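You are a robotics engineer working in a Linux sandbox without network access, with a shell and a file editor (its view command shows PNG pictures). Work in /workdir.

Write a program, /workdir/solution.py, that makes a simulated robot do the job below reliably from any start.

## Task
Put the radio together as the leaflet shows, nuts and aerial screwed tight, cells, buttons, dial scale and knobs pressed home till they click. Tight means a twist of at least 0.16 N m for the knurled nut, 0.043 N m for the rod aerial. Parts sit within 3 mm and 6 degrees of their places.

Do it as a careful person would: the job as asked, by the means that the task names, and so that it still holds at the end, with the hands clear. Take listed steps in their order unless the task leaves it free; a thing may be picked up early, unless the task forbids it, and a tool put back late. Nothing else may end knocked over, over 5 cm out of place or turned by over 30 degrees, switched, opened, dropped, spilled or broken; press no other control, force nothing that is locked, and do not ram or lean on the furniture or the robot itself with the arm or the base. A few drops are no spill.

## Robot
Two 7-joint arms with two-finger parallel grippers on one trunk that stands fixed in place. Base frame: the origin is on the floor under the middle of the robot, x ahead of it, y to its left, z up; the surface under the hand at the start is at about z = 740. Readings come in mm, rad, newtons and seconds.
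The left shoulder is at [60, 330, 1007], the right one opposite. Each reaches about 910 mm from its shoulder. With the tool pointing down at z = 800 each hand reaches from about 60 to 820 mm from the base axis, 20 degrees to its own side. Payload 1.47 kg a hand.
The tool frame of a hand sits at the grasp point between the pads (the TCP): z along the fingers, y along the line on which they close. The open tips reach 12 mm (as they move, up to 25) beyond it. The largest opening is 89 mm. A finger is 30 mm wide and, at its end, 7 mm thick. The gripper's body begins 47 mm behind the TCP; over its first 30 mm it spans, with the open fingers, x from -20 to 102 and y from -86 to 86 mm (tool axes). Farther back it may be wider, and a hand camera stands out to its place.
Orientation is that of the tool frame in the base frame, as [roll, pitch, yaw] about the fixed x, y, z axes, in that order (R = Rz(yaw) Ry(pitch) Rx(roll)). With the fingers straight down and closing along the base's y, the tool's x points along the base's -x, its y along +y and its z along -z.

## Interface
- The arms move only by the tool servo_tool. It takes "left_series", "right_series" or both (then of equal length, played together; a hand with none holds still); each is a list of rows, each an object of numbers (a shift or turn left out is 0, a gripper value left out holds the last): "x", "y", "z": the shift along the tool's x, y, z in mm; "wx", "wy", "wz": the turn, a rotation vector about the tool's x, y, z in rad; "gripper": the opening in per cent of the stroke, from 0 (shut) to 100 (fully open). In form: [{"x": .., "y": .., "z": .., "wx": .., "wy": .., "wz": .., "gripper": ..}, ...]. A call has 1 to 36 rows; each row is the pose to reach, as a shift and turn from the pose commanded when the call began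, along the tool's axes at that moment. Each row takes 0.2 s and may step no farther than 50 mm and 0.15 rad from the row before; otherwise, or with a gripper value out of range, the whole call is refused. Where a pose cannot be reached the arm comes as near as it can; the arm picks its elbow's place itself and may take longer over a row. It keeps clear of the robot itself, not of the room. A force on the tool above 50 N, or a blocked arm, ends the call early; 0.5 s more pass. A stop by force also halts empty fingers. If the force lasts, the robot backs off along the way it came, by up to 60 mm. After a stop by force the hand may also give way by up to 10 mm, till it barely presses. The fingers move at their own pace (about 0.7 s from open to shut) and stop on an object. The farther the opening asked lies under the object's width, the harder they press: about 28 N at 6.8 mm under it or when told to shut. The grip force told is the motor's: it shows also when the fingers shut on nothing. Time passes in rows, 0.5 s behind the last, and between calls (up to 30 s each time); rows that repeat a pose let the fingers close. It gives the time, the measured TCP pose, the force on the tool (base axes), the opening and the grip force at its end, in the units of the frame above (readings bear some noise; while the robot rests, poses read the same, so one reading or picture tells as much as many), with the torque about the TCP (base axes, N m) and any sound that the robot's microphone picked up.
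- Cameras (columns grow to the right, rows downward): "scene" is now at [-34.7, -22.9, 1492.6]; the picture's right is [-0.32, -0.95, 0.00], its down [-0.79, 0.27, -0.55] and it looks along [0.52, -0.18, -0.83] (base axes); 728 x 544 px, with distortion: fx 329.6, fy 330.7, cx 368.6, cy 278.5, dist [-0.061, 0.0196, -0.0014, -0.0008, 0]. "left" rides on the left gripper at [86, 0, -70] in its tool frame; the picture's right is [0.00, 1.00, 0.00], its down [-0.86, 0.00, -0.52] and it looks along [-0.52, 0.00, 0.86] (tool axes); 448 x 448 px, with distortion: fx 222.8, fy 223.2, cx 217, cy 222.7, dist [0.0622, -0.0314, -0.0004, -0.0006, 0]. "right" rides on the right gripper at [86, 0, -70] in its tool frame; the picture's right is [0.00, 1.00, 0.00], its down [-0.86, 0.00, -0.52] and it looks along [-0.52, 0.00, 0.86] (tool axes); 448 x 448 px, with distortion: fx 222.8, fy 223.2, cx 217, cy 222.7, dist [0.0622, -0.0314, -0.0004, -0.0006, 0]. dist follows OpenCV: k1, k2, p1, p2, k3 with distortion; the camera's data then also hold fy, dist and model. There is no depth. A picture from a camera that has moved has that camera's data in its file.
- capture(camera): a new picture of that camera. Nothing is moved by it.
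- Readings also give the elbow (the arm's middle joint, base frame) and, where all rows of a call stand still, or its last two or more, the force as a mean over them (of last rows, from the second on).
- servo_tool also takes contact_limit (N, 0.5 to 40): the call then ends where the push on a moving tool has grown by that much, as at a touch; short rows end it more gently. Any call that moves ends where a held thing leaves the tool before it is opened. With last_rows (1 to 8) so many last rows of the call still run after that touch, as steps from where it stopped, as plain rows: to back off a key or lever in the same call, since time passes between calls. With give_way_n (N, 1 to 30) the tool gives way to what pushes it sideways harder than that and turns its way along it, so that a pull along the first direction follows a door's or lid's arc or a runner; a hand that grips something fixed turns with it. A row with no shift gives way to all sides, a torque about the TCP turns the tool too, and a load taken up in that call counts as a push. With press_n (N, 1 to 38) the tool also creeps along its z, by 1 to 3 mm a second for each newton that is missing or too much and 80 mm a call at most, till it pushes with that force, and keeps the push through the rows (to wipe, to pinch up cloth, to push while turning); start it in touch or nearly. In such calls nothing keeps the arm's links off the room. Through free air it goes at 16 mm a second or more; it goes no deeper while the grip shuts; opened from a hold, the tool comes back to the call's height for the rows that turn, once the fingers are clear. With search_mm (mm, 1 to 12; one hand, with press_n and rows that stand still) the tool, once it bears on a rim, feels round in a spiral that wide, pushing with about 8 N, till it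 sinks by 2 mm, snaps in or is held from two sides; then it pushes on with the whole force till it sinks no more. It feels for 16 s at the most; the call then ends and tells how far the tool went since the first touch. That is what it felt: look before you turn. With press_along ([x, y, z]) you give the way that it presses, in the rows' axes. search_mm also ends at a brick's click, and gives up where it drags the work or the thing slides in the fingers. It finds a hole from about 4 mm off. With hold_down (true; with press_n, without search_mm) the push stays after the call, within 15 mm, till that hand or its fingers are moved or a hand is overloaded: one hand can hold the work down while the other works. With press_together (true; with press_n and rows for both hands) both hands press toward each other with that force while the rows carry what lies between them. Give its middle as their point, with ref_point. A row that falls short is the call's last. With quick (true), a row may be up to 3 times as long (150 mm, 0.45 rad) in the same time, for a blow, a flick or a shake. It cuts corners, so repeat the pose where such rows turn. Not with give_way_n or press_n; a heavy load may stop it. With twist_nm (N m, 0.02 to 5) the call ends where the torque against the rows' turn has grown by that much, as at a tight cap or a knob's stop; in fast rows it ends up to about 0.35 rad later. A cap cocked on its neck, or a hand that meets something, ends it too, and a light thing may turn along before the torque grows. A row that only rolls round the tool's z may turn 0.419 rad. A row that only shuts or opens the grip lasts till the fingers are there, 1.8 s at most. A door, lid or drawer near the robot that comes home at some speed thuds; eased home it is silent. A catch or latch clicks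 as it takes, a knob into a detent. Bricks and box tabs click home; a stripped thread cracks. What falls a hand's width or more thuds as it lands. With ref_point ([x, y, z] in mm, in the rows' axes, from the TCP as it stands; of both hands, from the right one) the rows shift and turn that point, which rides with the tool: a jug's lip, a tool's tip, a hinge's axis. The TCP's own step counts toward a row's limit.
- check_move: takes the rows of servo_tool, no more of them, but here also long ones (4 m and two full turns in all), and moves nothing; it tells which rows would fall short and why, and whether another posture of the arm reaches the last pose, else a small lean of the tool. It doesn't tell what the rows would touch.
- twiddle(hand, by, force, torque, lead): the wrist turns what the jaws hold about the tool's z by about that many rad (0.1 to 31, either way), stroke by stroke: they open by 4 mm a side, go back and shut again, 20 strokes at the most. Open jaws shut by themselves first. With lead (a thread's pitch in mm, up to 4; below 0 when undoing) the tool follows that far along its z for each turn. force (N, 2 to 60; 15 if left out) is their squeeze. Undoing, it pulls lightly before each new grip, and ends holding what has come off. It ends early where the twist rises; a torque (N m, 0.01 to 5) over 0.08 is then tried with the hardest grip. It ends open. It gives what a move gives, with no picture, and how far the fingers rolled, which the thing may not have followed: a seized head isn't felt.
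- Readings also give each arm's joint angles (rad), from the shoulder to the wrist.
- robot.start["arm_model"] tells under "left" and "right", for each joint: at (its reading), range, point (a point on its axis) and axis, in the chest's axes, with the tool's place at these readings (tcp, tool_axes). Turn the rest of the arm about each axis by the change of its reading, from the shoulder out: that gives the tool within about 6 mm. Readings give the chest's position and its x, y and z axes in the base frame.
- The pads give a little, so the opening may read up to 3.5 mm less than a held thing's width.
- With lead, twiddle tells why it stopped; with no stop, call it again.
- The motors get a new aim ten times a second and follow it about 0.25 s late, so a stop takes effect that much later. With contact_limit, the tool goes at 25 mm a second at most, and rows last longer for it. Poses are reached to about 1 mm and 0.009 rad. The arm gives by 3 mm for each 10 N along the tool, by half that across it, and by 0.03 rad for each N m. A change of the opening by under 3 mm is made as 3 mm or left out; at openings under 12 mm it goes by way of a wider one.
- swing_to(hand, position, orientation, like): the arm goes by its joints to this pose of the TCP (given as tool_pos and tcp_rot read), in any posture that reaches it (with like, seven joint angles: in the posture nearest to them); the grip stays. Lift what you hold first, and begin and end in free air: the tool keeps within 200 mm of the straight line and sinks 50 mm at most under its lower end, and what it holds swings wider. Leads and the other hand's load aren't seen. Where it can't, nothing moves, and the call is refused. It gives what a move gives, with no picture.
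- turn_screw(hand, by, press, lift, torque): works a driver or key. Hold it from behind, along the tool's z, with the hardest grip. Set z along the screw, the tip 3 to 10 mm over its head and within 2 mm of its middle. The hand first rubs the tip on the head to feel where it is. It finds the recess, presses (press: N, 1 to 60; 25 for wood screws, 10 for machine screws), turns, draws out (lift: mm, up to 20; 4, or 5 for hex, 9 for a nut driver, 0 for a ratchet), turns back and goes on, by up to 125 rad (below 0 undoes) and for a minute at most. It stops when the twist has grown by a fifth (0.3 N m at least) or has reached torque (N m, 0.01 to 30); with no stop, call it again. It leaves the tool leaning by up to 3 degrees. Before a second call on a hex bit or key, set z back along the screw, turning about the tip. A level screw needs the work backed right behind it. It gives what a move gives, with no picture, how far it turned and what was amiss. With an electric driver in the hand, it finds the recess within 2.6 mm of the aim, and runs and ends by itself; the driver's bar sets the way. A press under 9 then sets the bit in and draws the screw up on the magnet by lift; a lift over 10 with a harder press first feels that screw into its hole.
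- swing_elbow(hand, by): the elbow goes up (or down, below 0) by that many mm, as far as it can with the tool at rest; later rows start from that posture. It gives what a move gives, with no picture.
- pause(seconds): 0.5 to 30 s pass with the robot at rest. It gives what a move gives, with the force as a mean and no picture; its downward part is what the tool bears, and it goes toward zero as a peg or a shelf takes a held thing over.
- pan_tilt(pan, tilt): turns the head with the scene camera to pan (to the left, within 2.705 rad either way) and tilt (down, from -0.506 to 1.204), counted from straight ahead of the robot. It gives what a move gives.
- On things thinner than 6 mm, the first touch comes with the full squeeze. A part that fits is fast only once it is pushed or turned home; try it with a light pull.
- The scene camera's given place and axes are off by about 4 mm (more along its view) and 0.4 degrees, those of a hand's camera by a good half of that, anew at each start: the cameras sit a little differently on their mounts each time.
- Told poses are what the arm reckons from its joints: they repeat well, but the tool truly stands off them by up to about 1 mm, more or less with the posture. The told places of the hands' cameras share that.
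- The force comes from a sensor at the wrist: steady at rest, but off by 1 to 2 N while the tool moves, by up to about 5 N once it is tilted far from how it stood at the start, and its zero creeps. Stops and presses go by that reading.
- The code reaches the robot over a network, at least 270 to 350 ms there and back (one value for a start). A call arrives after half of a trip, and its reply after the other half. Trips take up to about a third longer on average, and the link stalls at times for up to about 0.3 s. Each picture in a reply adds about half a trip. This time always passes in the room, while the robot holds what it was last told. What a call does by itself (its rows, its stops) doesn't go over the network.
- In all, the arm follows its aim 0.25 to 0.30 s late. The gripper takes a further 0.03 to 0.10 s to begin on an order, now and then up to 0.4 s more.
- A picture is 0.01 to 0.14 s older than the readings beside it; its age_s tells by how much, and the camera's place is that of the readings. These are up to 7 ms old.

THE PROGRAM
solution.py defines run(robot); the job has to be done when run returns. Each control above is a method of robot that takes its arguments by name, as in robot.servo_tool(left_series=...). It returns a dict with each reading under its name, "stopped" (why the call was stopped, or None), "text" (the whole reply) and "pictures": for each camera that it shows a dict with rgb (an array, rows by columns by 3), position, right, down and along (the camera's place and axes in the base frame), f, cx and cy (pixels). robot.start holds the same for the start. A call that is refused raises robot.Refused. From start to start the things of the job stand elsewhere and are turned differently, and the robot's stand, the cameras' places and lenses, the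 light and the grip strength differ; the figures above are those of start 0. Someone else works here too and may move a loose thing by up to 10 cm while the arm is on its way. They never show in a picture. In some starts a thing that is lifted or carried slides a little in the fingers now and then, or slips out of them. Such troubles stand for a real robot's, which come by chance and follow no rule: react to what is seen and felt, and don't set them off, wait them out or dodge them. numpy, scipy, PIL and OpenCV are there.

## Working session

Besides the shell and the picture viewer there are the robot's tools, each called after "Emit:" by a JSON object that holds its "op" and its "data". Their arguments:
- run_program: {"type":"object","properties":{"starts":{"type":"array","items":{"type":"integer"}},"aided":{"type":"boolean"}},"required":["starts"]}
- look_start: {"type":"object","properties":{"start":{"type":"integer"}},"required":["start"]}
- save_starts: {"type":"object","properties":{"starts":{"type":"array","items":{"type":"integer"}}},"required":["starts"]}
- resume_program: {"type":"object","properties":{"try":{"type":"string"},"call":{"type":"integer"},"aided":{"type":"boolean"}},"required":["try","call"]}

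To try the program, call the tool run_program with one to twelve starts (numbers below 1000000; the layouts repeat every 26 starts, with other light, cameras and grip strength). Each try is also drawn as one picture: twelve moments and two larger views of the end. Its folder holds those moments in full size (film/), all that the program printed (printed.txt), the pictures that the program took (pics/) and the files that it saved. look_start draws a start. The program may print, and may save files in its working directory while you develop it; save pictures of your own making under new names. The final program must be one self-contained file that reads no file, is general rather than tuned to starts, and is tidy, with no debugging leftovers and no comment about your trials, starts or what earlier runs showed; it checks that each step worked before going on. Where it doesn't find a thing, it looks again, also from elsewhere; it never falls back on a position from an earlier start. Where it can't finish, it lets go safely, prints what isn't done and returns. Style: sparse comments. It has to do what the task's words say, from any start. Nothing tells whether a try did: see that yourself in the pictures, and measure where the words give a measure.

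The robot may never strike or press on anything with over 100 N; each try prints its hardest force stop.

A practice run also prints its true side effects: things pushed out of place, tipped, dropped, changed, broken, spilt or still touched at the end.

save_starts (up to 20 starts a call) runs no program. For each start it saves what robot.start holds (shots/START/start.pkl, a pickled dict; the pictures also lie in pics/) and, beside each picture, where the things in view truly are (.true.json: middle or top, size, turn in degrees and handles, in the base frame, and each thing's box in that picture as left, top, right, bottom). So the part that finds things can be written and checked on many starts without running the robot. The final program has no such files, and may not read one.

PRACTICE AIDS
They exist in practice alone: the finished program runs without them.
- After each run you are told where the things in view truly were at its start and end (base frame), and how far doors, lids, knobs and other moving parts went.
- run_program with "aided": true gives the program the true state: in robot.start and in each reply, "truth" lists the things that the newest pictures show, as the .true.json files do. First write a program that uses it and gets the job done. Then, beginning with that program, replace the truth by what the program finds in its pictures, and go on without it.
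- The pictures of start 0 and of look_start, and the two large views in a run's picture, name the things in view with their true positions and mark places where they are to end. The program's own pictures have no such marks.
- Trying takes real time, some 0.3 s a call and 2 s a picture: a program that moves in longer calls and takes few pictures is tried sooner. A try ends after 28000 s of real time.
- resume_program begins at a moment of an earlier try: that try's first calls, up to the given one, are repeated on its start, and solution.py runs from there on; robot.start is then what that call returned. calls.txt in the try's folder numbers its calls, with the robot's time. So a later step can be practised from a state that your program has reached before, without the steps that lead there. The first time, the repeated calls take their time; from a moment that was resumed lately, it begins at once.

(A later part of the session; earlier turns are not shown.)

```bash
cd /workdir && cat src/90_job.py
```

```text
# ---------------------------------------------------------------- the job

SURVEY = {'right': [((460, -160, 990), 0), ((530, -160, 970), 31), ((680, -400, 970), 31), ((460, -400, 990), 0), ((460, -640, 990), 0), ((550, -640, 970), 31),
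                    ((620, -520, 980), 5), ((620, -260, 980), 5)],
          'left': [((460, 200, 990), 0), ((570, 200, 970), 31), ((680, -20, 970), 31), ((460, -20, 990), 0)]}
ASIDES = ((-75, 0, -25), (-70, 0, -70), (0, 70, -40), (0, -70, -40), (-50, 0, -110), (0, 0, -60))
FLANKS = ((-45, 85, -10), (-45, -85, -10), (-45, 60, -50), (-45, -60, -50), (0, 70, -40), (0, -70, -40))
PROBES = ((0, 0), (1.2, 0), (-1.2, 0), (0, 1), (0, -1), (2.4, 0), (-2.4, 0), (1.2, 1.2), (-1.2, -1.2), (1.2, -1.2), (-1.2, 1.2))
TELLING = ('speaker', 'cabinet', 'panel', 'handle', 'dial scale')
LEEWAY = {'speaker': 6, 'amplifier': 9, 'tuner': 9, 'handle': 6, 'dial scale': 2, 'nut': 2.5, 'volume knob': 3.5, 'tuning knob': 3.5}
THREADS = {'nut': (1.0, 0.16), 'aerial': (0.8, 0.043)}
PRESS_SPOTS = {'speaker': (-38, -34), 'cabinet': (0, -44), 'panel': (0, -28)}
ATTEMPTS = 12
HEIGHTS = {'chassis': TABLE, 'panel': TABLE + 88.8}


class Job:
    def __init__(self, robot):
        self.robot, self.world, self.steps = robot, World(), leaflet_steps()
        self.left, self.right = Hand(robot, 'left', self.world), Hand(robot, 'right', self.world)
        self.left.other, self.right.other = self.hands = self.right, self.left

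    # ---- looking

    def overview(self):
        views = []
        for hand in self.hands:
            sway = RANDOM.uniform(-1, 1, 3) * (0, 90, 0) * (self.world.doubt > 0)
            targets = [tool_pose(point + sway, 0, pitch) for point, pitch in SURVEY[hand.side]]
            views += [hand.look(T) for T, strain in zip(targets, hand.solve(targets)[1]) if np.isfinite(strain)]
        return views

    def survey(self):
        world = self.world
        for attempt in range(3):
            world.doubt = attempt
            views = self.overview()
            world.measure_table(views)
            world.discover(world.things[:len(LARGE)], views)
            if len(world.besides()) == len(LARGE):
                break
        for kind in FLAT:
            if world.first(kind).pose is None:
                raise Trouble(f'the {kind} is nowhere to be seen')
        marks = [thing for thing in world.besides() if thing.kind in ('chassis', 'cabinet', 'panel', 'tray')]
        for thing in marks:
            thing.pose = levelled(thing.pose)
        for hand in self.hands:
            fit(marks, [view for view in views if view.arm is hand], (), (4, 3, 2, 1.5, 1.2), (3, 3, 0.01, 1e-4, 1e-4, 0.03), True)
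            print(hand.side, step_between(np.eye(4), hand.mount) * [1, 1, 1, 1e3, 1e3, 1e3])  # dev
        settle(world.first('leaflet'), views, marks)
        world.discover(world.things[len(LARGE):], views)
        for kind, home in HOMES.items():
            if world.first(kind).pose is None:
                world.first(kind).pose = world.first('tray').pose @ home
        print('survey', ' | '.join(f'{t.kind} {t.quality:.2f} ' + ('' if t.pose is None else str(t.middle.round().astype(int).tolist())) for t in world.things))  # dev

    def calibrate(self):
        """Finds how the right camera sits on its mount, from all round the chassis."""
        chassis = self.world.first('chassis')
        *_, views = self.right.look_round(chassis.middle - 30 * Z, 215, 4, [chassis], (0,))
        ways = [settle(Thing('chassis', chassis.pose @ S), views, self.world.besides(chassis)) for S in spins(Z, 2)]
        print('ways', [round(way.quality, 2) for way in ways])  # dev
        chassis.pose = max(ways, key=lambda way: way.quality).pose
        fit([chassis], views, self.world.besides(chassis), (5, 4, 3, 2, 1.5, 1.5, 1.2, 1.2), (4, 4, 0.01, 1e-4, 1e-4, 0.03), True, 0.25)
        print('calibrate', len(views), step_between(np.eye(4), self.right.mount) * [1, 1, 1, 1e3, 1e3, 1e3], chassis.pose[:3, 3], heading(chassis.pose[:3, 0]))  # dev
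        chassis.mounted, chassis.quality = True, GOOD

    def locate(self, thing, views, radius=40, point=None):
        """Whether the pictures show the thing within a radius of where it was, if need be on top of the radio."""
        before, point = thing.pose, thing.middle if point is None else point
        decks = [deck for deck, _ in self.world.decks(thing.kind) if deck.kind != 'tray']
        near = [deck for deck in decks if np.linalg.norm((deck.middle - point)[:2]) < radius + deck.shape.radius]
        best = 0
        for bare in ([[], near] if near else [[]])[::-1 if self.world.ground(point, thing.kind) > ALOFT else 1]:
            if best < 0.6:
                for view in views:
                    view.cover(self.world.besides(thing), bare)
                found, thing.pose = thing.pose, before
                if self.world.find(thing, views, around(point, radius + thing.shape.radius), max(GOOD, best + 0.03), 0.7):
                    best = thing.quality
                    print('  locate', thing.kind, True, round(thing.quality, 2), thing.middle, 'moved', thing.middle - point, 'tilt', round(leaning(thing.pose @ pose(R=DOWN)), 1), 'BARE' * bool(bare))  # dev
                else:
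                    thing.pose = found
        best or print('  locate', thing.kind, False)  # dev
        return best > 0

    def hand_at(self, point):
        return self.right if point[1] < 0 else self.left

    def look_near(self, thing, point, radius=150, sure=0.62):
        """Whether the thing is seen near a point: surely from one side, or else from several."""
        point = np.r_[point[:2], self.world.ground(point, thing.kind) + 10]
        return any(self.locate(thing, views, radius, point) and (len(views) > 1 or thing.quality >= sure)
                   for views in self.hand_at(point).look_round(point, 260, 3, self.world.besides()))

    def shake_out(self, hand, thing):
        """Opens a hand just over the table; returns whether the thing had lodged behind its shut fingers."""
        _, spot = self.free_spots(thing, {hand, self.right})[0]
        low = tool_pose(spot + Z * (fingertip(0) + 4))
        print('  shake out')  # dev
        hand.go(shifted(low, 25 * Z))
        hand.touch(low, 3)
        for opening in (20, 40):
            hand.let_go(opening)
        hand.glide(shifted(low, 50 * Z))
        return self.look_near(thing, spot)

    def feel_for(self, step):
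        """Whether the fingers find the transformer in its pocket, where it shows grey on grey."""
        hand, chassis, hold = self.right, self.world.first('chassis'), step.seat @ step.holds[0]
        hand.open_to(step.width + 7)
        self.sight_radio(chassis, [hand.look(chassis.pose @ shifted(hold, 117 * Z))])
        hand.go(above := chassis.pose @ shifted(hold, 112 * Z))
        if hand.touch(chassis.pose @ hold, 4) < 2.5:
            hand.servo([hand.aim] * 2, 0)
        if found := abs(hand.width - step.width) < 3:
            step.thing.pose = chassis.pose @ step.seat
        print('  felt', hand.width)  # dev
        hand.let_go(step.width + 7)
        hand.glide(shifted(hand.aim, 8 * Z), above)
        return found

    def hunt(self, thing, afresh=False):
        """Looks for a thing near where it was, then in the hands, then all over the table, then round the large things."""
        last = [] if afresh or thing.pose is None else [thing.middle]
        if any(self.look_near(thing, point) for point in last):
            return
        if thing.kind == 'transformer' and any(self.world.ground(point, thing.kind) > ALOFT for point in last) and self.feel_for(self.steps[0]):
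            return
        if thing.kind in CAPS and any(self.shake_out(hand, thing) for hand in self.hands if hand.width < 1):
            return
        self.world.discover([thing], self.overview())
        if thing.pose is not None and (thing.quality > GOOD or self.look_near(thing, thing.middle)):
            return
        if any(self.look_near(thing, other.middle, 220) for other in self.world.besides(thing) if other.kind in ('chassis', 'cabinet', 'tray')):
            return
        if not any(self.look_near(thing, point, sure=GOOD) for point in last):
            thing.pose = None
            raise Trouble(f'the {thing.kind} is nowhere to be seen')

    def sight_radio(self, base, views):
        """Fits the chassis or the panel, and moves all that is mounted along with it."""
        before, others, height = base.pose, self.world.besides(base), HEIGHTS[base.kind]

        def attempt(T):
            for _ in range(3):
                self.world.move_radio(base, levelled(T, height))
                seen = Thing(base.kind, base.pose, base.shape)
                quality = fit([seen], views, others, (5, 4, 3, 2, 1.5, 1.2), (3, 3, 0.3, 0.003, 0.003, 0.03), sway=0.05)[0]
                T = seen.pose
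                if np.abs(apply(T, base.shape.corners) - apply(base.pose, base.shape.corners)).max() < 2:
                    break
            return quality, T

        quality, T = attempt(before)
        for count, reach, swivel, enough in ((5, 8, 0.08, max(0.42, 0.8 * base.quality)), (24, 60, 0.5, 0.42 * (not base.quality))):
            if quality < enough:
                for view in views:
                    view.cover([thing for thing in others if not thing.mounted])
                spread = np.array([reach, reach, 0, 0, 0, swivel])
                starts = climb(base.shape, scatter(np.tile(levelled(before, height), (count, 1, 1)), base.shape, spread), views, 0.7 * spread, 10, 30, 500)
                quality, T = max([(quality + 0.02, T), *map(attempt, starts)], key=lambda find: find[0])
                print('  radio searched', round(quality, 2))  # dev
        base.quality = quality * (quality > 0.33)
        self.world.move_radio(base, T if base.quality else before)
        print('  radio', round(quality, 2), (step_between(before, base.pose) * [1, 1, 1, 1e3, 1e3, 1e3])[[0, 1, 2, 5]])  # dev
        if not base.quality:
            raise Trouble('the radio is not where it was')

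    def sight_load(self, hand, view):
        """Measures how the part sits in the fingers: as it was meant to, slid down or, where its shape can tell, any other way."""
        thing, others, y = hand.held, self.world.besides(hand.held), view.tool[:3, 1]
        sight, down = thing.middle - view.pose[:3, 3], -upward(view.tool)

        def attempt(T, along, freedom, windows=(3, 2, 1.5, 1.2)):
            seen = Thing(thing.kind, T)
            return fit([seen], [view], others, windows, freedom, sway=0.02, axes=np.c_[np.cross(y, along), y, along])[0], seen.pose

        quality, T = attempt(thing.pose, unit(sight - y * (sight @ y)), (0.15, 0.15, 0.02, 0.002, 0.001, 0.002))
        note = f'kept {quality:.2f}'  # dev
        if thing.kind not in BOARDS:
            slid, U = max((attempt(shifted(thing.pose, down * by), down, (0.03, 0.15, 2, 0.002, 0.001, 0.002)) for by in (2.5, 5, 8, 11)), key=lambda find: find[0])
            if slid > quality + 0.1 and gap(U, thing.pose)[0] > 2.2:
                quality, T = slid, U
                note += f' SLID {quality:.2f}'  # dev
            starts = [T @ pose(X * by) for by in (range(-75, 76, 15) if thing.kind in ('cabinet', 'panel') and quality < 0.55 else (0,))]
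            free, U = max((attempt(start, down, (2, 0.3, 3, 0.01, 0.1, 0.01), (8, 6, 5, 4, 3, 2, 1.5, 1.2)) for start in starts), key=lambda find: find[0])
            shift = np.linalg.norm(apply(U - T, thing.shape.middle))
            if free > quality + min(0.04 + 0.05 * shift + (thing.kind not in TELLING), 0.18 if len(starts) > 1 else 0.3):
                quality, T = free, U
                note += f' free {quality:.2f}'  # dev
        print('  load', note, step_between(hand.grip @ pose(thing.shape.middle), inv(view.tool) @ T @ pose(thing.shape.middle)) * [1, 1, 1, 1e3, 1e3, 1e3])  # dev
        if thing.kind in ('cabinet', 'panel') and quality < GOOD and self.world.doubt < 1:
            hand.askew = True
            raise Trouble(f'the {thing.kind} does not sit in the fingers as it should')
        thing.pose, hand.grip = T, inv(view.tool) @ T

    # ---- picking up

    def seatings(self, step):
        """For each of a step's holds that the right hand can use at the radio: its cost and the best turn of the part."""
        base, options = self.world.first('chassis').pose @ pose(Z * (HEIGHTS[step.base] - TABLE)), list(itertools.product(step.holds, step.turns))
        cost = sum(self.right.solve([base @ pose(Z * height) @ step.seat @ S @ hold for hold, S in options])[1] for height in (0, step.entry + 60)) / 2
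        cost = cost.reshape(len(step.holds), -1)
        radio = [thing for thing in self.world.things if thing.mounted or thing is step.thing]
        room = [self.right.clearance([base @ step.seat @ step.turns[row.argmin()] @ hold], step.width, radio, 5) for hold, row in zip(step.holds, cost)]
        return [(row.min() + leaning(step.seat @ hold) / 15 + 5 - max(free, -5), hold) for hold, row, free in zip(step.holds, cost, room) if np.isfinite(row.min())]

    def first_hold(self, step, T, seatings, near=None):
        """The best hold on a part lying at T from which it gets to its seat without being put down, or None."""
        parts = [T @ S for S in SYMMETRY.get(step.kind, [np.eye(4)])]
        offers = [(cost + leaning(part @ hold) / 15, part @ hold, part, step.width) for cost, hold in seatings for part in parts if leaning(part @ hold) < 40]
        if offers or step.kind not in PASSED:
            return self.right.best_hold(offers, near)
        return self.left.best_hold(loose_offers(Thing(step.kind, T)), near, functools.partial(meetings, step, seatings))

    def look_over(self, hand, thing, tool, way):
        """Pictures of a thing from the side and from where the fingers come at it, and how far off that is."""
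        over = max(40, ((apply(thing.pose, thing.shape.corners) - apply(tool, Z * 24)) @ way).max() + 22)
        hover = shifted(tool, way * over) @ pose((-5, 0, -8))
        edge_on = thing.kind in BOARDS and abs(tool[:3, 1] @ thing.pose[:3, 1]) > 0.7
        asides = [hover @ pose(offset) for offset in (FLANKS if edge_on else ASIDES)]
        asides = [T for T, strain in zip(asides, hand.solve(asides)[1]) if np.isfinite(strain) and hand.clearance([T]) > 12]
        return [hand.look(T) for T in (*asides[:1 + edge_on], hover)], over

    def grasp(self, thing, plan):
        """Closes on the thing with the hold that the plan gives once it has been seen from close by; returns the hand, or None if there is no hold."""
        hold, still = plan(None), False
        for _ in range(5):
            if hold is None:
                return None
            hand, tool, before = hold.hand, hold.tool, thing.middle
            hand.open_to(max(hold.opening, 30))
            views, over = self.look_over(hand, thing, tool, upward(tool))
            if not self.locate(thing, views) and not still:
                if not self.locate(thing, views[-1:], 120):
< truncated lines 238-375 >
..., -100))) / 2 if options else []
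        if not np.isfinite(costs).any():
            raise Trouble(f'the hands cannot pass the {thing.kind} between them')
        _, giver, hold, S = options[np.argmin(costs)]
        print('  meet', costs.min(), giver[:3, 3], giver[:3, 2], giver[:3, 0], takers[np.argmin(costs)][:3, [2, 0]].T.ravel())  # dev
        right.rest()
        left.go(giver)
        thing.pose, left.grip = thing.pose @ S, left.grip @ S
        right.open_to(step.width + 18)
        views, over = self.look_over(right, thing, thing.pose @ hold, -(thing.pose @ hold)[:3, 2])
        left.check_load(left.call('pause', seconds=0.5))
        before = thing.pose
        fit([thing], views, left.body(), (10, 8, 6, 5, 4, 3, 2, 1.5, 1.2), (4, 4, 4, 0.05, 0.05, 0.05))
        print('  passed', step_between(before, thing.pose) * [1, 1, 1, 1e3, 1e3, 1e3])  # dev
        if thing.kind in BOARDS:
            thing.pose = board_way(thing, views, thing.pose)
            if gap(thing.pose, before)[1] > 90:
                left.grip = inv(left.tool) @ thing.pose
                right.rest()
                raise Trouble(f'the {thing.kind} is held at the wrong end')
        taken = Hold(0, right, thing.pose @ hold, thing.pose, step.width, step.width + 18)
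        right.glide(taken.tool @ pose((12 - over) * Z))
        try:
            if right.touch(taken.tool, 5) > 2.5:
                raise Trouble(f'the right hand met something on the way to the {thing.kind}')
            right.close_on(thing, taken)
        except Trouble:
            right.open_to(taken.opening)
            right.glide(taken.tool @ pose(-over * Z))
            right.rest()
            raise
        left.let_go(left.width + 16)
        left.glide(left.aim @ pose(-60 * Z))
        left.rest()
        thing.pose = right.tool @ right.grip

    def take(self, step):
        """Gets the step's part into the right hand."""
        thing, seatings = step.thing, self.seatings(step)
        if not seatings:
            raise Trouble(f'the place of the {thing.kind} is out of reach')
        for _ in range(6):
            if thing.pose is None:
                self.hunt(thing)
            if thing.kind == 'cabinet' and thing.pose[2, 2] > 0.9:
                self.check_front(thing)
            hand = self.grasp(thing, lambda near: self.first_hold(step, thing.pose, seatings, near))
            if hand:
                hand.lift()
                return self.hand_over(step, seatings) if hand is self.left else None
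            if not self.fetch(step):
                self.dig_out(step)
        raise Trouble(f'the {thing.kind} cannot be held as its place asks')

    # ---- putting in

    def place(self, step):
        """Lowers the held part into its place, trying beside the aim where it stops short; returns whether it is surely down."""
        hand, thing, base = self.right, step.thing, self.world.first(step.base)
        seats = [step.seat @ S for S in step.turns]
        seat = seats[np.argmin(hand.solve([base.pose @ T @ inv(hand.grip) for T in seats])[1])]

        def target(height):
            return base.pose @ pose(Z * height) @ seat @ inv(hand.grip)

        high = max(step.entry + 22, TABLE + 128 - apply(base.pose @ seat, thing.shape.corners)[:, 2].min())
        hand.go(target(high) @ pose(-step.back * X))
        view = hand.look()
        self.sight_load(hand, view)
        self.sight_radio(base, [view])
        hand.go(target(high - 5))
        over, weight = step.entry + 6, hand.force[2]
        if (short := hand.touch(target(over), 4)) > 2:
            if short > 9:
                raise Trouble(f'the {thing.kind} met something over its place')
            over += short + 6
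            hand.glide(target(over))
        for count, (dx, dy) in enumerate(PROBES):
            view = hand.look()
            self.sight_load(hand, view)
            if not step.back:
                self.sight_radio(base, [view])
            hand.creep(shifted(target(over - 3), hand.aim[:3, :3] @ (dx, dy, 0)))
            print('  at entry', dx, dy, step_between(target(over - 3), hand.tool) @ np.kron(np.eye(2), base.pose[:3, :3]) * [1, 1, 1, 1e3, 1e3, 1e3])  # dev
            short = hand.touch(shifted(hand.aim, Z * (step.short + 1.5 - over)), 5, 2) - 1.5
            print('  down', round(short, 1), step_between(target(step.short), hand.tool) @ np.kron(np.eye(2), base.pose[:3, :3]) * [1, 1, 1, 1e3, 1e3, 1e3], hand.force)  # dev
            if short < max(LEEWAY.get(thing.kind, 1.5), 0.35 * count):
                return short < 1.5
            stopped = hand.aim
            hand.glide(shifted(stopped, 3 * Z))
            if hand.force[2] < weight - 1.8 and short + step.short < step.entry:
                print('  jammed')  # dev
                hand.glide(stopped)
                return False
            hand.glide(shifted(stopped, Z * max(4, over - step.short - short)), step=5)
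        raise Trouble(f'the {thing.kind} does not go in')

    def check_front(self, thing):
        """Looks at one of the cabinet's long sides to tell its front from its back."""
        for target, sight in self.right.viewpoints(thing.middle, 220, (-15, 50), [thing]):
            if abs(sight @ thing.pose[:3, 1]) > 0.42:
                views = [self.right.look(target)]
                if self.locate(thing, views, 120) and facing(thing, views) > 0.03:
                    return
        raise Trouble(f'the front of the {thing.kind} cannot be made out')

    def release(self, step):
        hand = self.right
        hand.let_go(step.width + step.play)
        self.mount(step)
        way = upward(hand.aim) if step.kind != 'cell' else Z
        hand.glide(shifted(hand.aim, way * 8), shifted(hand.aim, way * max(30, TABLE + 150 - hand.aim[2, 3])), step=20)

    def mount(self, step):
        step.thing.pose, step.thing.mounted = self.world.first(step.base).pose @ step.seat, True

    def insert(self, step):
        """Puts the held part in and makes it fast; returns whether it is home."""
        clicks, down = self.right.clicks, self.place(step)
        step.turned, step.urged = 0, False
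        home = self.screw(step) if step.finish == 'screw' else down if step.finish == 'set' else self.right.clicks > clicks
        self.release(step)
        if not home and step.finish != 'screw':
            home = self.press(step)
        return home and (step.finish != 'set' or self.inspect(step))

    def urge(self, step):
        """Makes a part fast that already stands in its place; returns whether it is home."""
        step.urged = True
        if step.finish != 'screw':
            self.mount(step)
            return self.press(step)
        seatings = self.seatings(step)
        if not self.grasp(step.thing, lambda near: self.first_hold(step, step.thing.pose, seatings, near) if self.in_place(step) else None):
            return False
        home = self.screw(step)
        self.release(step)
        return home

    def in_place(self, step):
        """Whether the part, as last seen, is in its place or stands right over it."""
        if step.thing.pose is None or step.thing is self.right.held:
            return False
        seat = self.world.first(step.base).pose @ step.seat
        misses = [step_between(seat, step.thing.pose @ S) for S in SYMMETRY.get(step.kind, [np.eye(4)])]
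        return any(np.linalg.norm(miss[:2]) < 3.5 and miss[2] < step.entry + 2 and np.linalg.norm(miss[3:]) < 0.2 for miss in misses)

    def fit_part(self, step):
        there = self.in_place(step)
        try:
            if there and not step.urged:
                home = self.urge(step)
            else:
                if self.right.held is not step.thing:
                    self.take(step)
                home = self.insert(step)
        except Stuck:
            home = there
        if not home:
            raise Trouble(f'the {step.kind} is not home')
        self.mount(step)
        if step.kind == 'cabinet':
            self.world.close_up()

    def screw(self, step):
        """Runs the held part down its thread and tightens it; returns whether it took the twist."""
        hand, (lead, twist) = self.right, THREADS[step.kind]
        hand.held, stops = None, 0
        for _ in range(6):
            reply = hand.call('twiddle', hand='right', by=30, lead=lead, torque=twist)
            step.turned, stops = step.turned + abs(reply['fingers rolled']), stops + bool(reply['stopped'])
            if reply['stopped'] and (hand.width < step.width / 2 or step.turned > 28 or stops > 2):
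                break
        if step.turned < 20:
            return False
        start = hand.aim
        for _ in range(3):
            if self.tighten(step, 1.2 * twist + 0.01):
                return True
            hand.let_go(step.width + 10)
            hand.glide(start)
        return False

    def tighten(self, step, twist):
        """Grips and turns a part till the wrist feels that twist; bearing down keeps the radio from turning along."""
        hand, felt = self.right, 0
        rest = np.median([hand.call('pause', seconds=0.5)['right_wrist_torque'][2] for _ in range(3)])
        hand.servo([hand.aim] * 3, 0)
        for _ in range(10):
            if felt < twist and hand.width > step.width / 2:
                felt = hand.bear_down([hand.aim @ turn(Z, angle) for angle in (0, 1.5, 3)], 9)['right_wrist_torque'][2] - rest
                print('  twist', round(felt, 3), round(step.turned, 1))  # dev
        hand.ease_off()
        return felt >= twist

    def press(self, step):
        """Presses on a part with shut fingers, harder and harder where it has to click; returns whether it went home."""
        hand, thing, base, clicks = self.right, step.thing, self.world.first(step.base), self.right.clicks
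        hand.open_to(0)
        corners = apply(step.seat, thing.shape.corners)
        spot = np.r_[PRESS_SPOTS.get(step.kind, step.seat[:2, 3] * (0.9 if step.kind == 'cell' else 1, 1)), corners[:, 2].max()]
        targets = [base.pose @ T for T in holding(spot, 0, (0, 90, 180, 270))]
        costs = [gap(T, hand.tool)[1] / 90 - min(hand.clearance([T], ignore=[thing]), 4) for T in targets] + hand.solve(targets)[1]
        costs += hand.solve([shifted(T, 80 * Z) for T in targets])[1]
        target = targets[np.argmin(costs)]
        above = shifted(target, Z * max(25, step.entry + 8, TABLE + 150 - target[2, 3]))
        hand.go(above)
        short = hand.touch(shifted(target, -2 * Z), 4) - 2
        print('  pressing from', short)  # dev
        for force in (16, 23, 30, 38) if step.finish == 'press' else (8,):
            if hand.clicks == clicks and -1.9 < short < step.entry:
                hand.bear_down([hand.aim] * 3, force)
                print('  pressed', force, hand.tool[2, 3] - target[2, 3], hand.force)  # dev
        home = hand.clicks > clicks if step.finish == 'press' else -1.9 < hand.tool[2, 3] - target[2, 3] < 2.5
        hand.ease_off()
        hand.glide(shifted(hand.aim, 8 * Z), above)
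        return home

    def inspect(self, step):
        """Whether the part is seen in its place, from where the hand is or else from another side; a board shows only its faces."""
        hand, thing, base = self.right, step.thing, self.world.first(step.base)
        board = thing.kind in BOARDS
        sides = (T for T, sight in hand.viewpoints(thing.middle + 15 * Z, 170, (-15, 0, 50), [thing]) if not board or abs(sight @ base.pose[:3, 1]) > 0.42)
        for target in itertools.islice(itertools.chain([] if board else [None], sides), 3):
            view = hand.look(target)
            self.sight_radio(base, [view])
            seen = Thing(thing.kind, thing.pose)
            quality = fit([seen], [view], self.world.besides(thing), (3, 2, 1.5, 1.2), (0.3, 0.3, 0.1, 0.01, 0.01, 0.005), sway=0.02)[0]
            view.cover([])  # dev
            print('  inspect', round(quality, 2), round(colour_fit(seen, [view])[0], 1), step_between(step.seat, inv(base.pose) @ seen.pose) * [1, 1, 1, 1e3, 1e3, 1e3])  # dev
            if quality > 0.3:
                return True
        return False

    # ---- the whole job

    def recover(self, step, attempt):
        """Gets back to a state from which a step can be tried again."""
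        step.thing.mounted = False
        for hand in self.hands:
            if hand.held and (hand is self.left or hand.askew or hand.held is not step.thing or attempt % 2 == 0):
                hand.go(shifted(hand.aim, Z * max(10, TABLE + 180 - hand.aim[2, 3])))
                self.set_down(hand)
        base = self.world.first('panel' if self.world.first('panel').mounted else 'chassis')
        if not base.quality or any(self.world.ground(T[:3, 3], step.kind) > ALOFT for T in self.world.failures[-1:]):
            *_, views = self.right.look_round(base.middle, 300, 2, self.world.besides())
            self.sight_radio(base, views)
        if base.kind == step.base:
            step.thing.seat = base.pose @ step.seat
        if not self.right.held:
            self.hunt(step.thing, attempt % 4 == 0)

    def persist(self, action, step):
        self.world.failures.clear()
        for attempt in range(ATTEMPTS):
            self.world.doubt = min(attempt / 2, 2)
            try:
                if attempt:
                    self.recover(step, attempt)
                return action(step)
            except Trouble as trouble:
                print(f'{step.kind}: {trouble}')
        raise Trouble(f'the {step.kind} could not be fitted')

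    def assign(self):
        """Gives each step a part of its kind, those near the chassis first."""
        chassis = self.world.first('chassis')
        things = sorted(self.world.things, key=lambda thing: np.inf if thing.pose is None else np.linalg.norm(thing.middle - chassis.middle))
        for step in self.steps:
            step.thing = next(thing for thing in things if thing.kind == step.kind)
            things.remove(step.thing)

    def prepare(self):
        self.survey()
        self.calibrate()
        self.assign()
        for step in self.steps:
            if step.base == 'panel' or step.kind == 'panel':
                self.persist(self.make_room, step)

    def do(self, step):
        self.persist(self.fit_part, step)
        step.done = True

    def withdraw(self):
        """Puts down what the hands still hold and takes them out of the way."""
        for hand in self.hands:
            try:
                if hand.held:
                    self.set_down(hand)
                hand.rest()
            except Trouble as trouble:
                print(trouble)


def run(robot):
    job = Job(robot)
    try:
        job.prepare()
        for step in job.steps:
            job.do(step)
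    except Trouble as trouble:
        print(trouble)
    job.withdraw()
    missing = [step.kind for step in job.steps if not step.done]
    print('Not done: ' + ', '.join(missing) if missing else 'The radio is put together.')
```

```bash
cd /workdir && sed -n 225,378p src/90_job.py
```

```text
        return [hand.look(T) for T in (*asides[:1 + edge_on], hover)], over

    def grasp(self, thing, plan):
        """Closes on the thing with the hold that the plan gives once it has been seen from close by; returns the hand, or None if there is no hold."""
        hold, still = plan(None), False
        for _ in range(5):
            if hold is None:
                return None
            hand, tool, before = hold.hand, hold.tool, thing.middle
            hand.open_to(max(hold.opening, 30))
            views, over = self.look_over(hand, thing, tool, upward(tool))
            if not self.locate(thing, views) and not still:
                if not self.locate(thing, views[-1:], 120):
                    self.hunt(thing)
                hold, still = plan(None), np.linalg.norm(thing.middle - before) < 5
                continue
            hold, still = plan(tool), False
            if hold and hold.hand is hand and max(gap(hold.tool, tool)) < 25:
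                break
        else:
            raise Trouble(f'the {thing.kind} does not stay in sight')
        above = shifted(hold.tool, upward(hold.tool) * (over - 12))
        try:
            hand.approach(above, hold.opening)
            if hand.leant or hand.touch(hold.tool, 5) > 2.5 + 1.5 * self.world.doubt ** 2:
                raise Trouble(f'the {hand.side} hand met something over the {thing.kind}')
            hand.close_on(thing, hold)
        except Trouble:
            self.world.failures.append(hold.tool)
            hand.open_to(hold.opening)
            hand.glide(above)
            raise
        return hand

    def loose_hold(self, thing, near=None, ignore=()):
        offers = loose_offers(thing)
        return min(filter(None, (hand.best_hold(offers, near, None, ignore) for hand in self.hands)), key=lambda hold: hold.cost, default=None)

    def fetch(self, step, ignore=()):
        """Carries a part that cannot be taken as it lies to a free spot where it can; returns whether a hand got at it."""
        thing = step.thing
        print('  fetch', thing.kind, len(ignore) * 'ANYHOW')  # dev
        hand = self.grasp(thing, lambda near: self.loose_hold(thing, near, ignore))
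        if hand:
            hand.lift()
            self.set_down(hand)
        return bool(hand)

    def rough_hold(self, thing):
        offers = rough_offers(thing, heading(self.world.first('chassis').pose[:3, 0]))
        offers = [offer for offer in offers if self.right.clearance([shifted(offer[1], 3 * Z)], round(offer[3]) + 8, [thing], 2) > 1.5]
        return min(filter(None, (hand.best_hold(offers) for hand in self.hands)), key=lambda hold: hold.cost, default=None)

    def drag_out(self, thing):
        """Pulls a part that lies too close to the radio into the open; returns whether a hand got at it."""
        hold = lowest(thing) < ALOFT and self.rough_hold(thing)
        if not hold:
            return False
        hand, above = hold.hand, shifted(hold.tool, 40 * Z)
        ways = [S[:3, 0] for S in spins(Z, 24) if hand.clearance([shifted(hold.tool, 3 * Z + S[:3, 0] * d) for d in (15, 30, 50)], hold.opening, [thing], 2) > 0]
        way = 50 * max(ways, key=lambda way: sum(self.world.room(apply(thing.pose, thing.shape.corners) + way * d, thing).min() for d in (15, 50)), default=0 * Z)
        print('  drag', hand.side, round(hold.width, 1), round(leaning(hold.tool)), way)  # dev
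        hand.open_to(hold.opening)
        hand.go(above)
        self.world.failures.append(hold.tool)
        if hand.touch(hold.tool, 4) < 2.5:
            hand.servo([hand.aim] * 2, max(hold.width - 8, 0))
            hand.touch(shifted(hand.aim, way + 2 * Z), 8)
            hand.let_go(hold.opening)
            thing.pose = shifted(thing.pose, (hand.tool - hold.tool)[:3, 3] * (1, 1, 0))
        hand.glide(shifted(hand.aim, 40 * Z))
        return True

    def dig_out(self, step):
        """For a part that offers no hold: looks closer, moves a neighbour away, feels for it among the tray's racks or drags it out."""
        thing = step.thing
        *_, views = self.hand_at(thing.middle).look_round(thing.middle, 160 + thing.shape.radius, 3, [thing])
        if self.locate(thing, views) and self.fetch(step):
            return
        steps = [step for step in self.steps if step.thing in self.world.besides(thing) and not step.thing.mounted]
        gaps = [step.thing.shape.distance(apply(inv(step.thing.pose) @ thing.pose, thing.shape.corners)).min() for step in steps]
        if any(self.fetch(steps[k]) for k in np.argsort(gaps) if gaps[k] < 25 + 15 * self.world.doubt):
            return
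        if not self.fetch(step, [self.world.first('tray')]) and not self.drag_out(thing):
            raise Trouble(f'no hand can get at the {thing.kind}')

    def make_room(self, step):
        """Moves a part out of the way early where the finished radio would box it in."""
        chassis, thing = self.world.first('chassis'), step.thing
        if thing.pose is None or chassis.shape.distance(apply(inv(chassis.pose), [thing.middle]))[0] > 120 + thing.shape.radius:
            return
        now = self.loose_hold(thing)
        chassis.shape = shape_of('radio')
        later = self.loose_hold(thing)
        chassis.shape = shape_of('chassis')
        print('  room', thing.kind, now and round(now.cost, 1), later and round(later.cost, 1))  # dev
        if now and (not later or later.cost > now.cost + 2.5):
            self.fetch(step)

    def free_spots(self, thing, hands):
        """Places on the table with their costs, roomy ones that the hands reach well first."""
        spots = np.array([(x, y, TABLE) for x in range(270, 710, 30) for y in range(-780, 300, 30)], float)
        cost = np.maximum(70 + thing.shape.radius - self.world.room(spots, thing), 0) / 15 + np.linalg.norm(spots[:, :2] - (400, -150), axis=1) / 300
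        for hand in hands:
            cost += np.minimum(hand.solve([tool_pose(spot + 40 * Z) for spot in spots])[1], 20)
        return [(cost[k], spots[k]) for k in np.argsort(cost)]

    def set_down(self, hand):
        """Puts the held part on the table, if it can be so that the next grip takes it to its place."""
        thing = hand.held
        step = next(step for step in self.steps if step.thing is thing)
        seatings, ways = self.seatings(step), ways_down(thing, hand.grip)
        if not ways:
            return
        _, way, rest = ways[0]
        options = [(cost, pose(spot) @ yaw) for cost, spot in self.free_spots(thing, self.hands if thing.kind in PASSED else {hand, self.right})[:40] for yaw in spins(Z, 12)]
        costs = hand.solve([T @ way @ inv(hand.grip) for _, T in options])[1] + [cost for cost, _ in options]
        if thing.kind in ROLLERS or thing.kind in ROUND and abs(rest[2, 2]) < 0.5:
            # It is not to roll toward the table's near edge.
            costs += [3 * abs((T @ rest)[0, 1]) for _, T in options]
        chosen, held = None, hand.held
        spots = (options[k][1] for k in np.argsort(costs)[:np.isfinite(costs).sum()])
        for spot in itertools.islice((T for T in spots if self.world.room(apply(T @ rest, thing.shape.face[:200]), thing).min() > 12), 40):
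            if hand.clearance([shifted(spot @ way @ inv(hand.grip), Z * height) for height in (8, 30)], hand.width + 16, limit=6) > 4:
                chosen = spot if chosen is None else chosen
                hand.held, thing.pose = None, spot @ rest
                useful = self.first_hold(step, thing.pose, seatings)
                hand.held, thing.pose = held, hand.tool @ hand.grip
                if useful:
                    chosen = spot
                    break
        if chosen is None:
            raise Trouble(f'there is no room to put the {thing.kind} down')
        target = chosen @ way @ inv(hand.grip)
        hand.go(shifted(target, Z * 30))
        hand.glide(shifted(target, Z * 14))
        hand.touch(shifted(target, -1.0 * Z), 2.5, 2)
        hand.let_go(hand.width + 16)
        thing.pose = chosen @ rest
        hand.glide(shifted(hand.aim, Z * (thing.shape.radius + 25)))

    def hand_over(self, step, seatings):
        """The left hand turns the part in the air, and the right one takes it from there."""
        left, right, thing = self.left, self.right, step.thing
        givers = [tool_pose((450, y, 960), azimuth, pitch) @ turn(Z, roll) @ pose(-apply(left.grip, thing.shape.middle))
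                  for y in (-40, -160) for azimuth in range(-150, 1, 30) for pitch in (40, 60, 80, 95) for roll in (0, 90, 180, 270)]
        ways = meetings(step, seatings, left.grip, left.width)
        options = [(cost + strain, T, hold, S) for T, strain in zip(givers, left.solve(givers)[1]) if np.isfinite(strain)
                   for cost, hold, S in ways if leaning(T @ left.grip @ S @ hold) < 105]
        takers = [T @ left.grip @ S @ hold for _, T, hold, S in options]
        costs = [option[0] for option in options] + sum(right.solve([T @ pose(offset) for T in takers])[1] for offset in ((0, 0, 0), (-40, 0, -100))) / 2 if options else []
        if not np.isfinite(costs).any():
            raise Trouble(f'the hands cannot pass the {thing.kind} between them')
        _, giver, hold, S = options[np.argmin(costs)]
```

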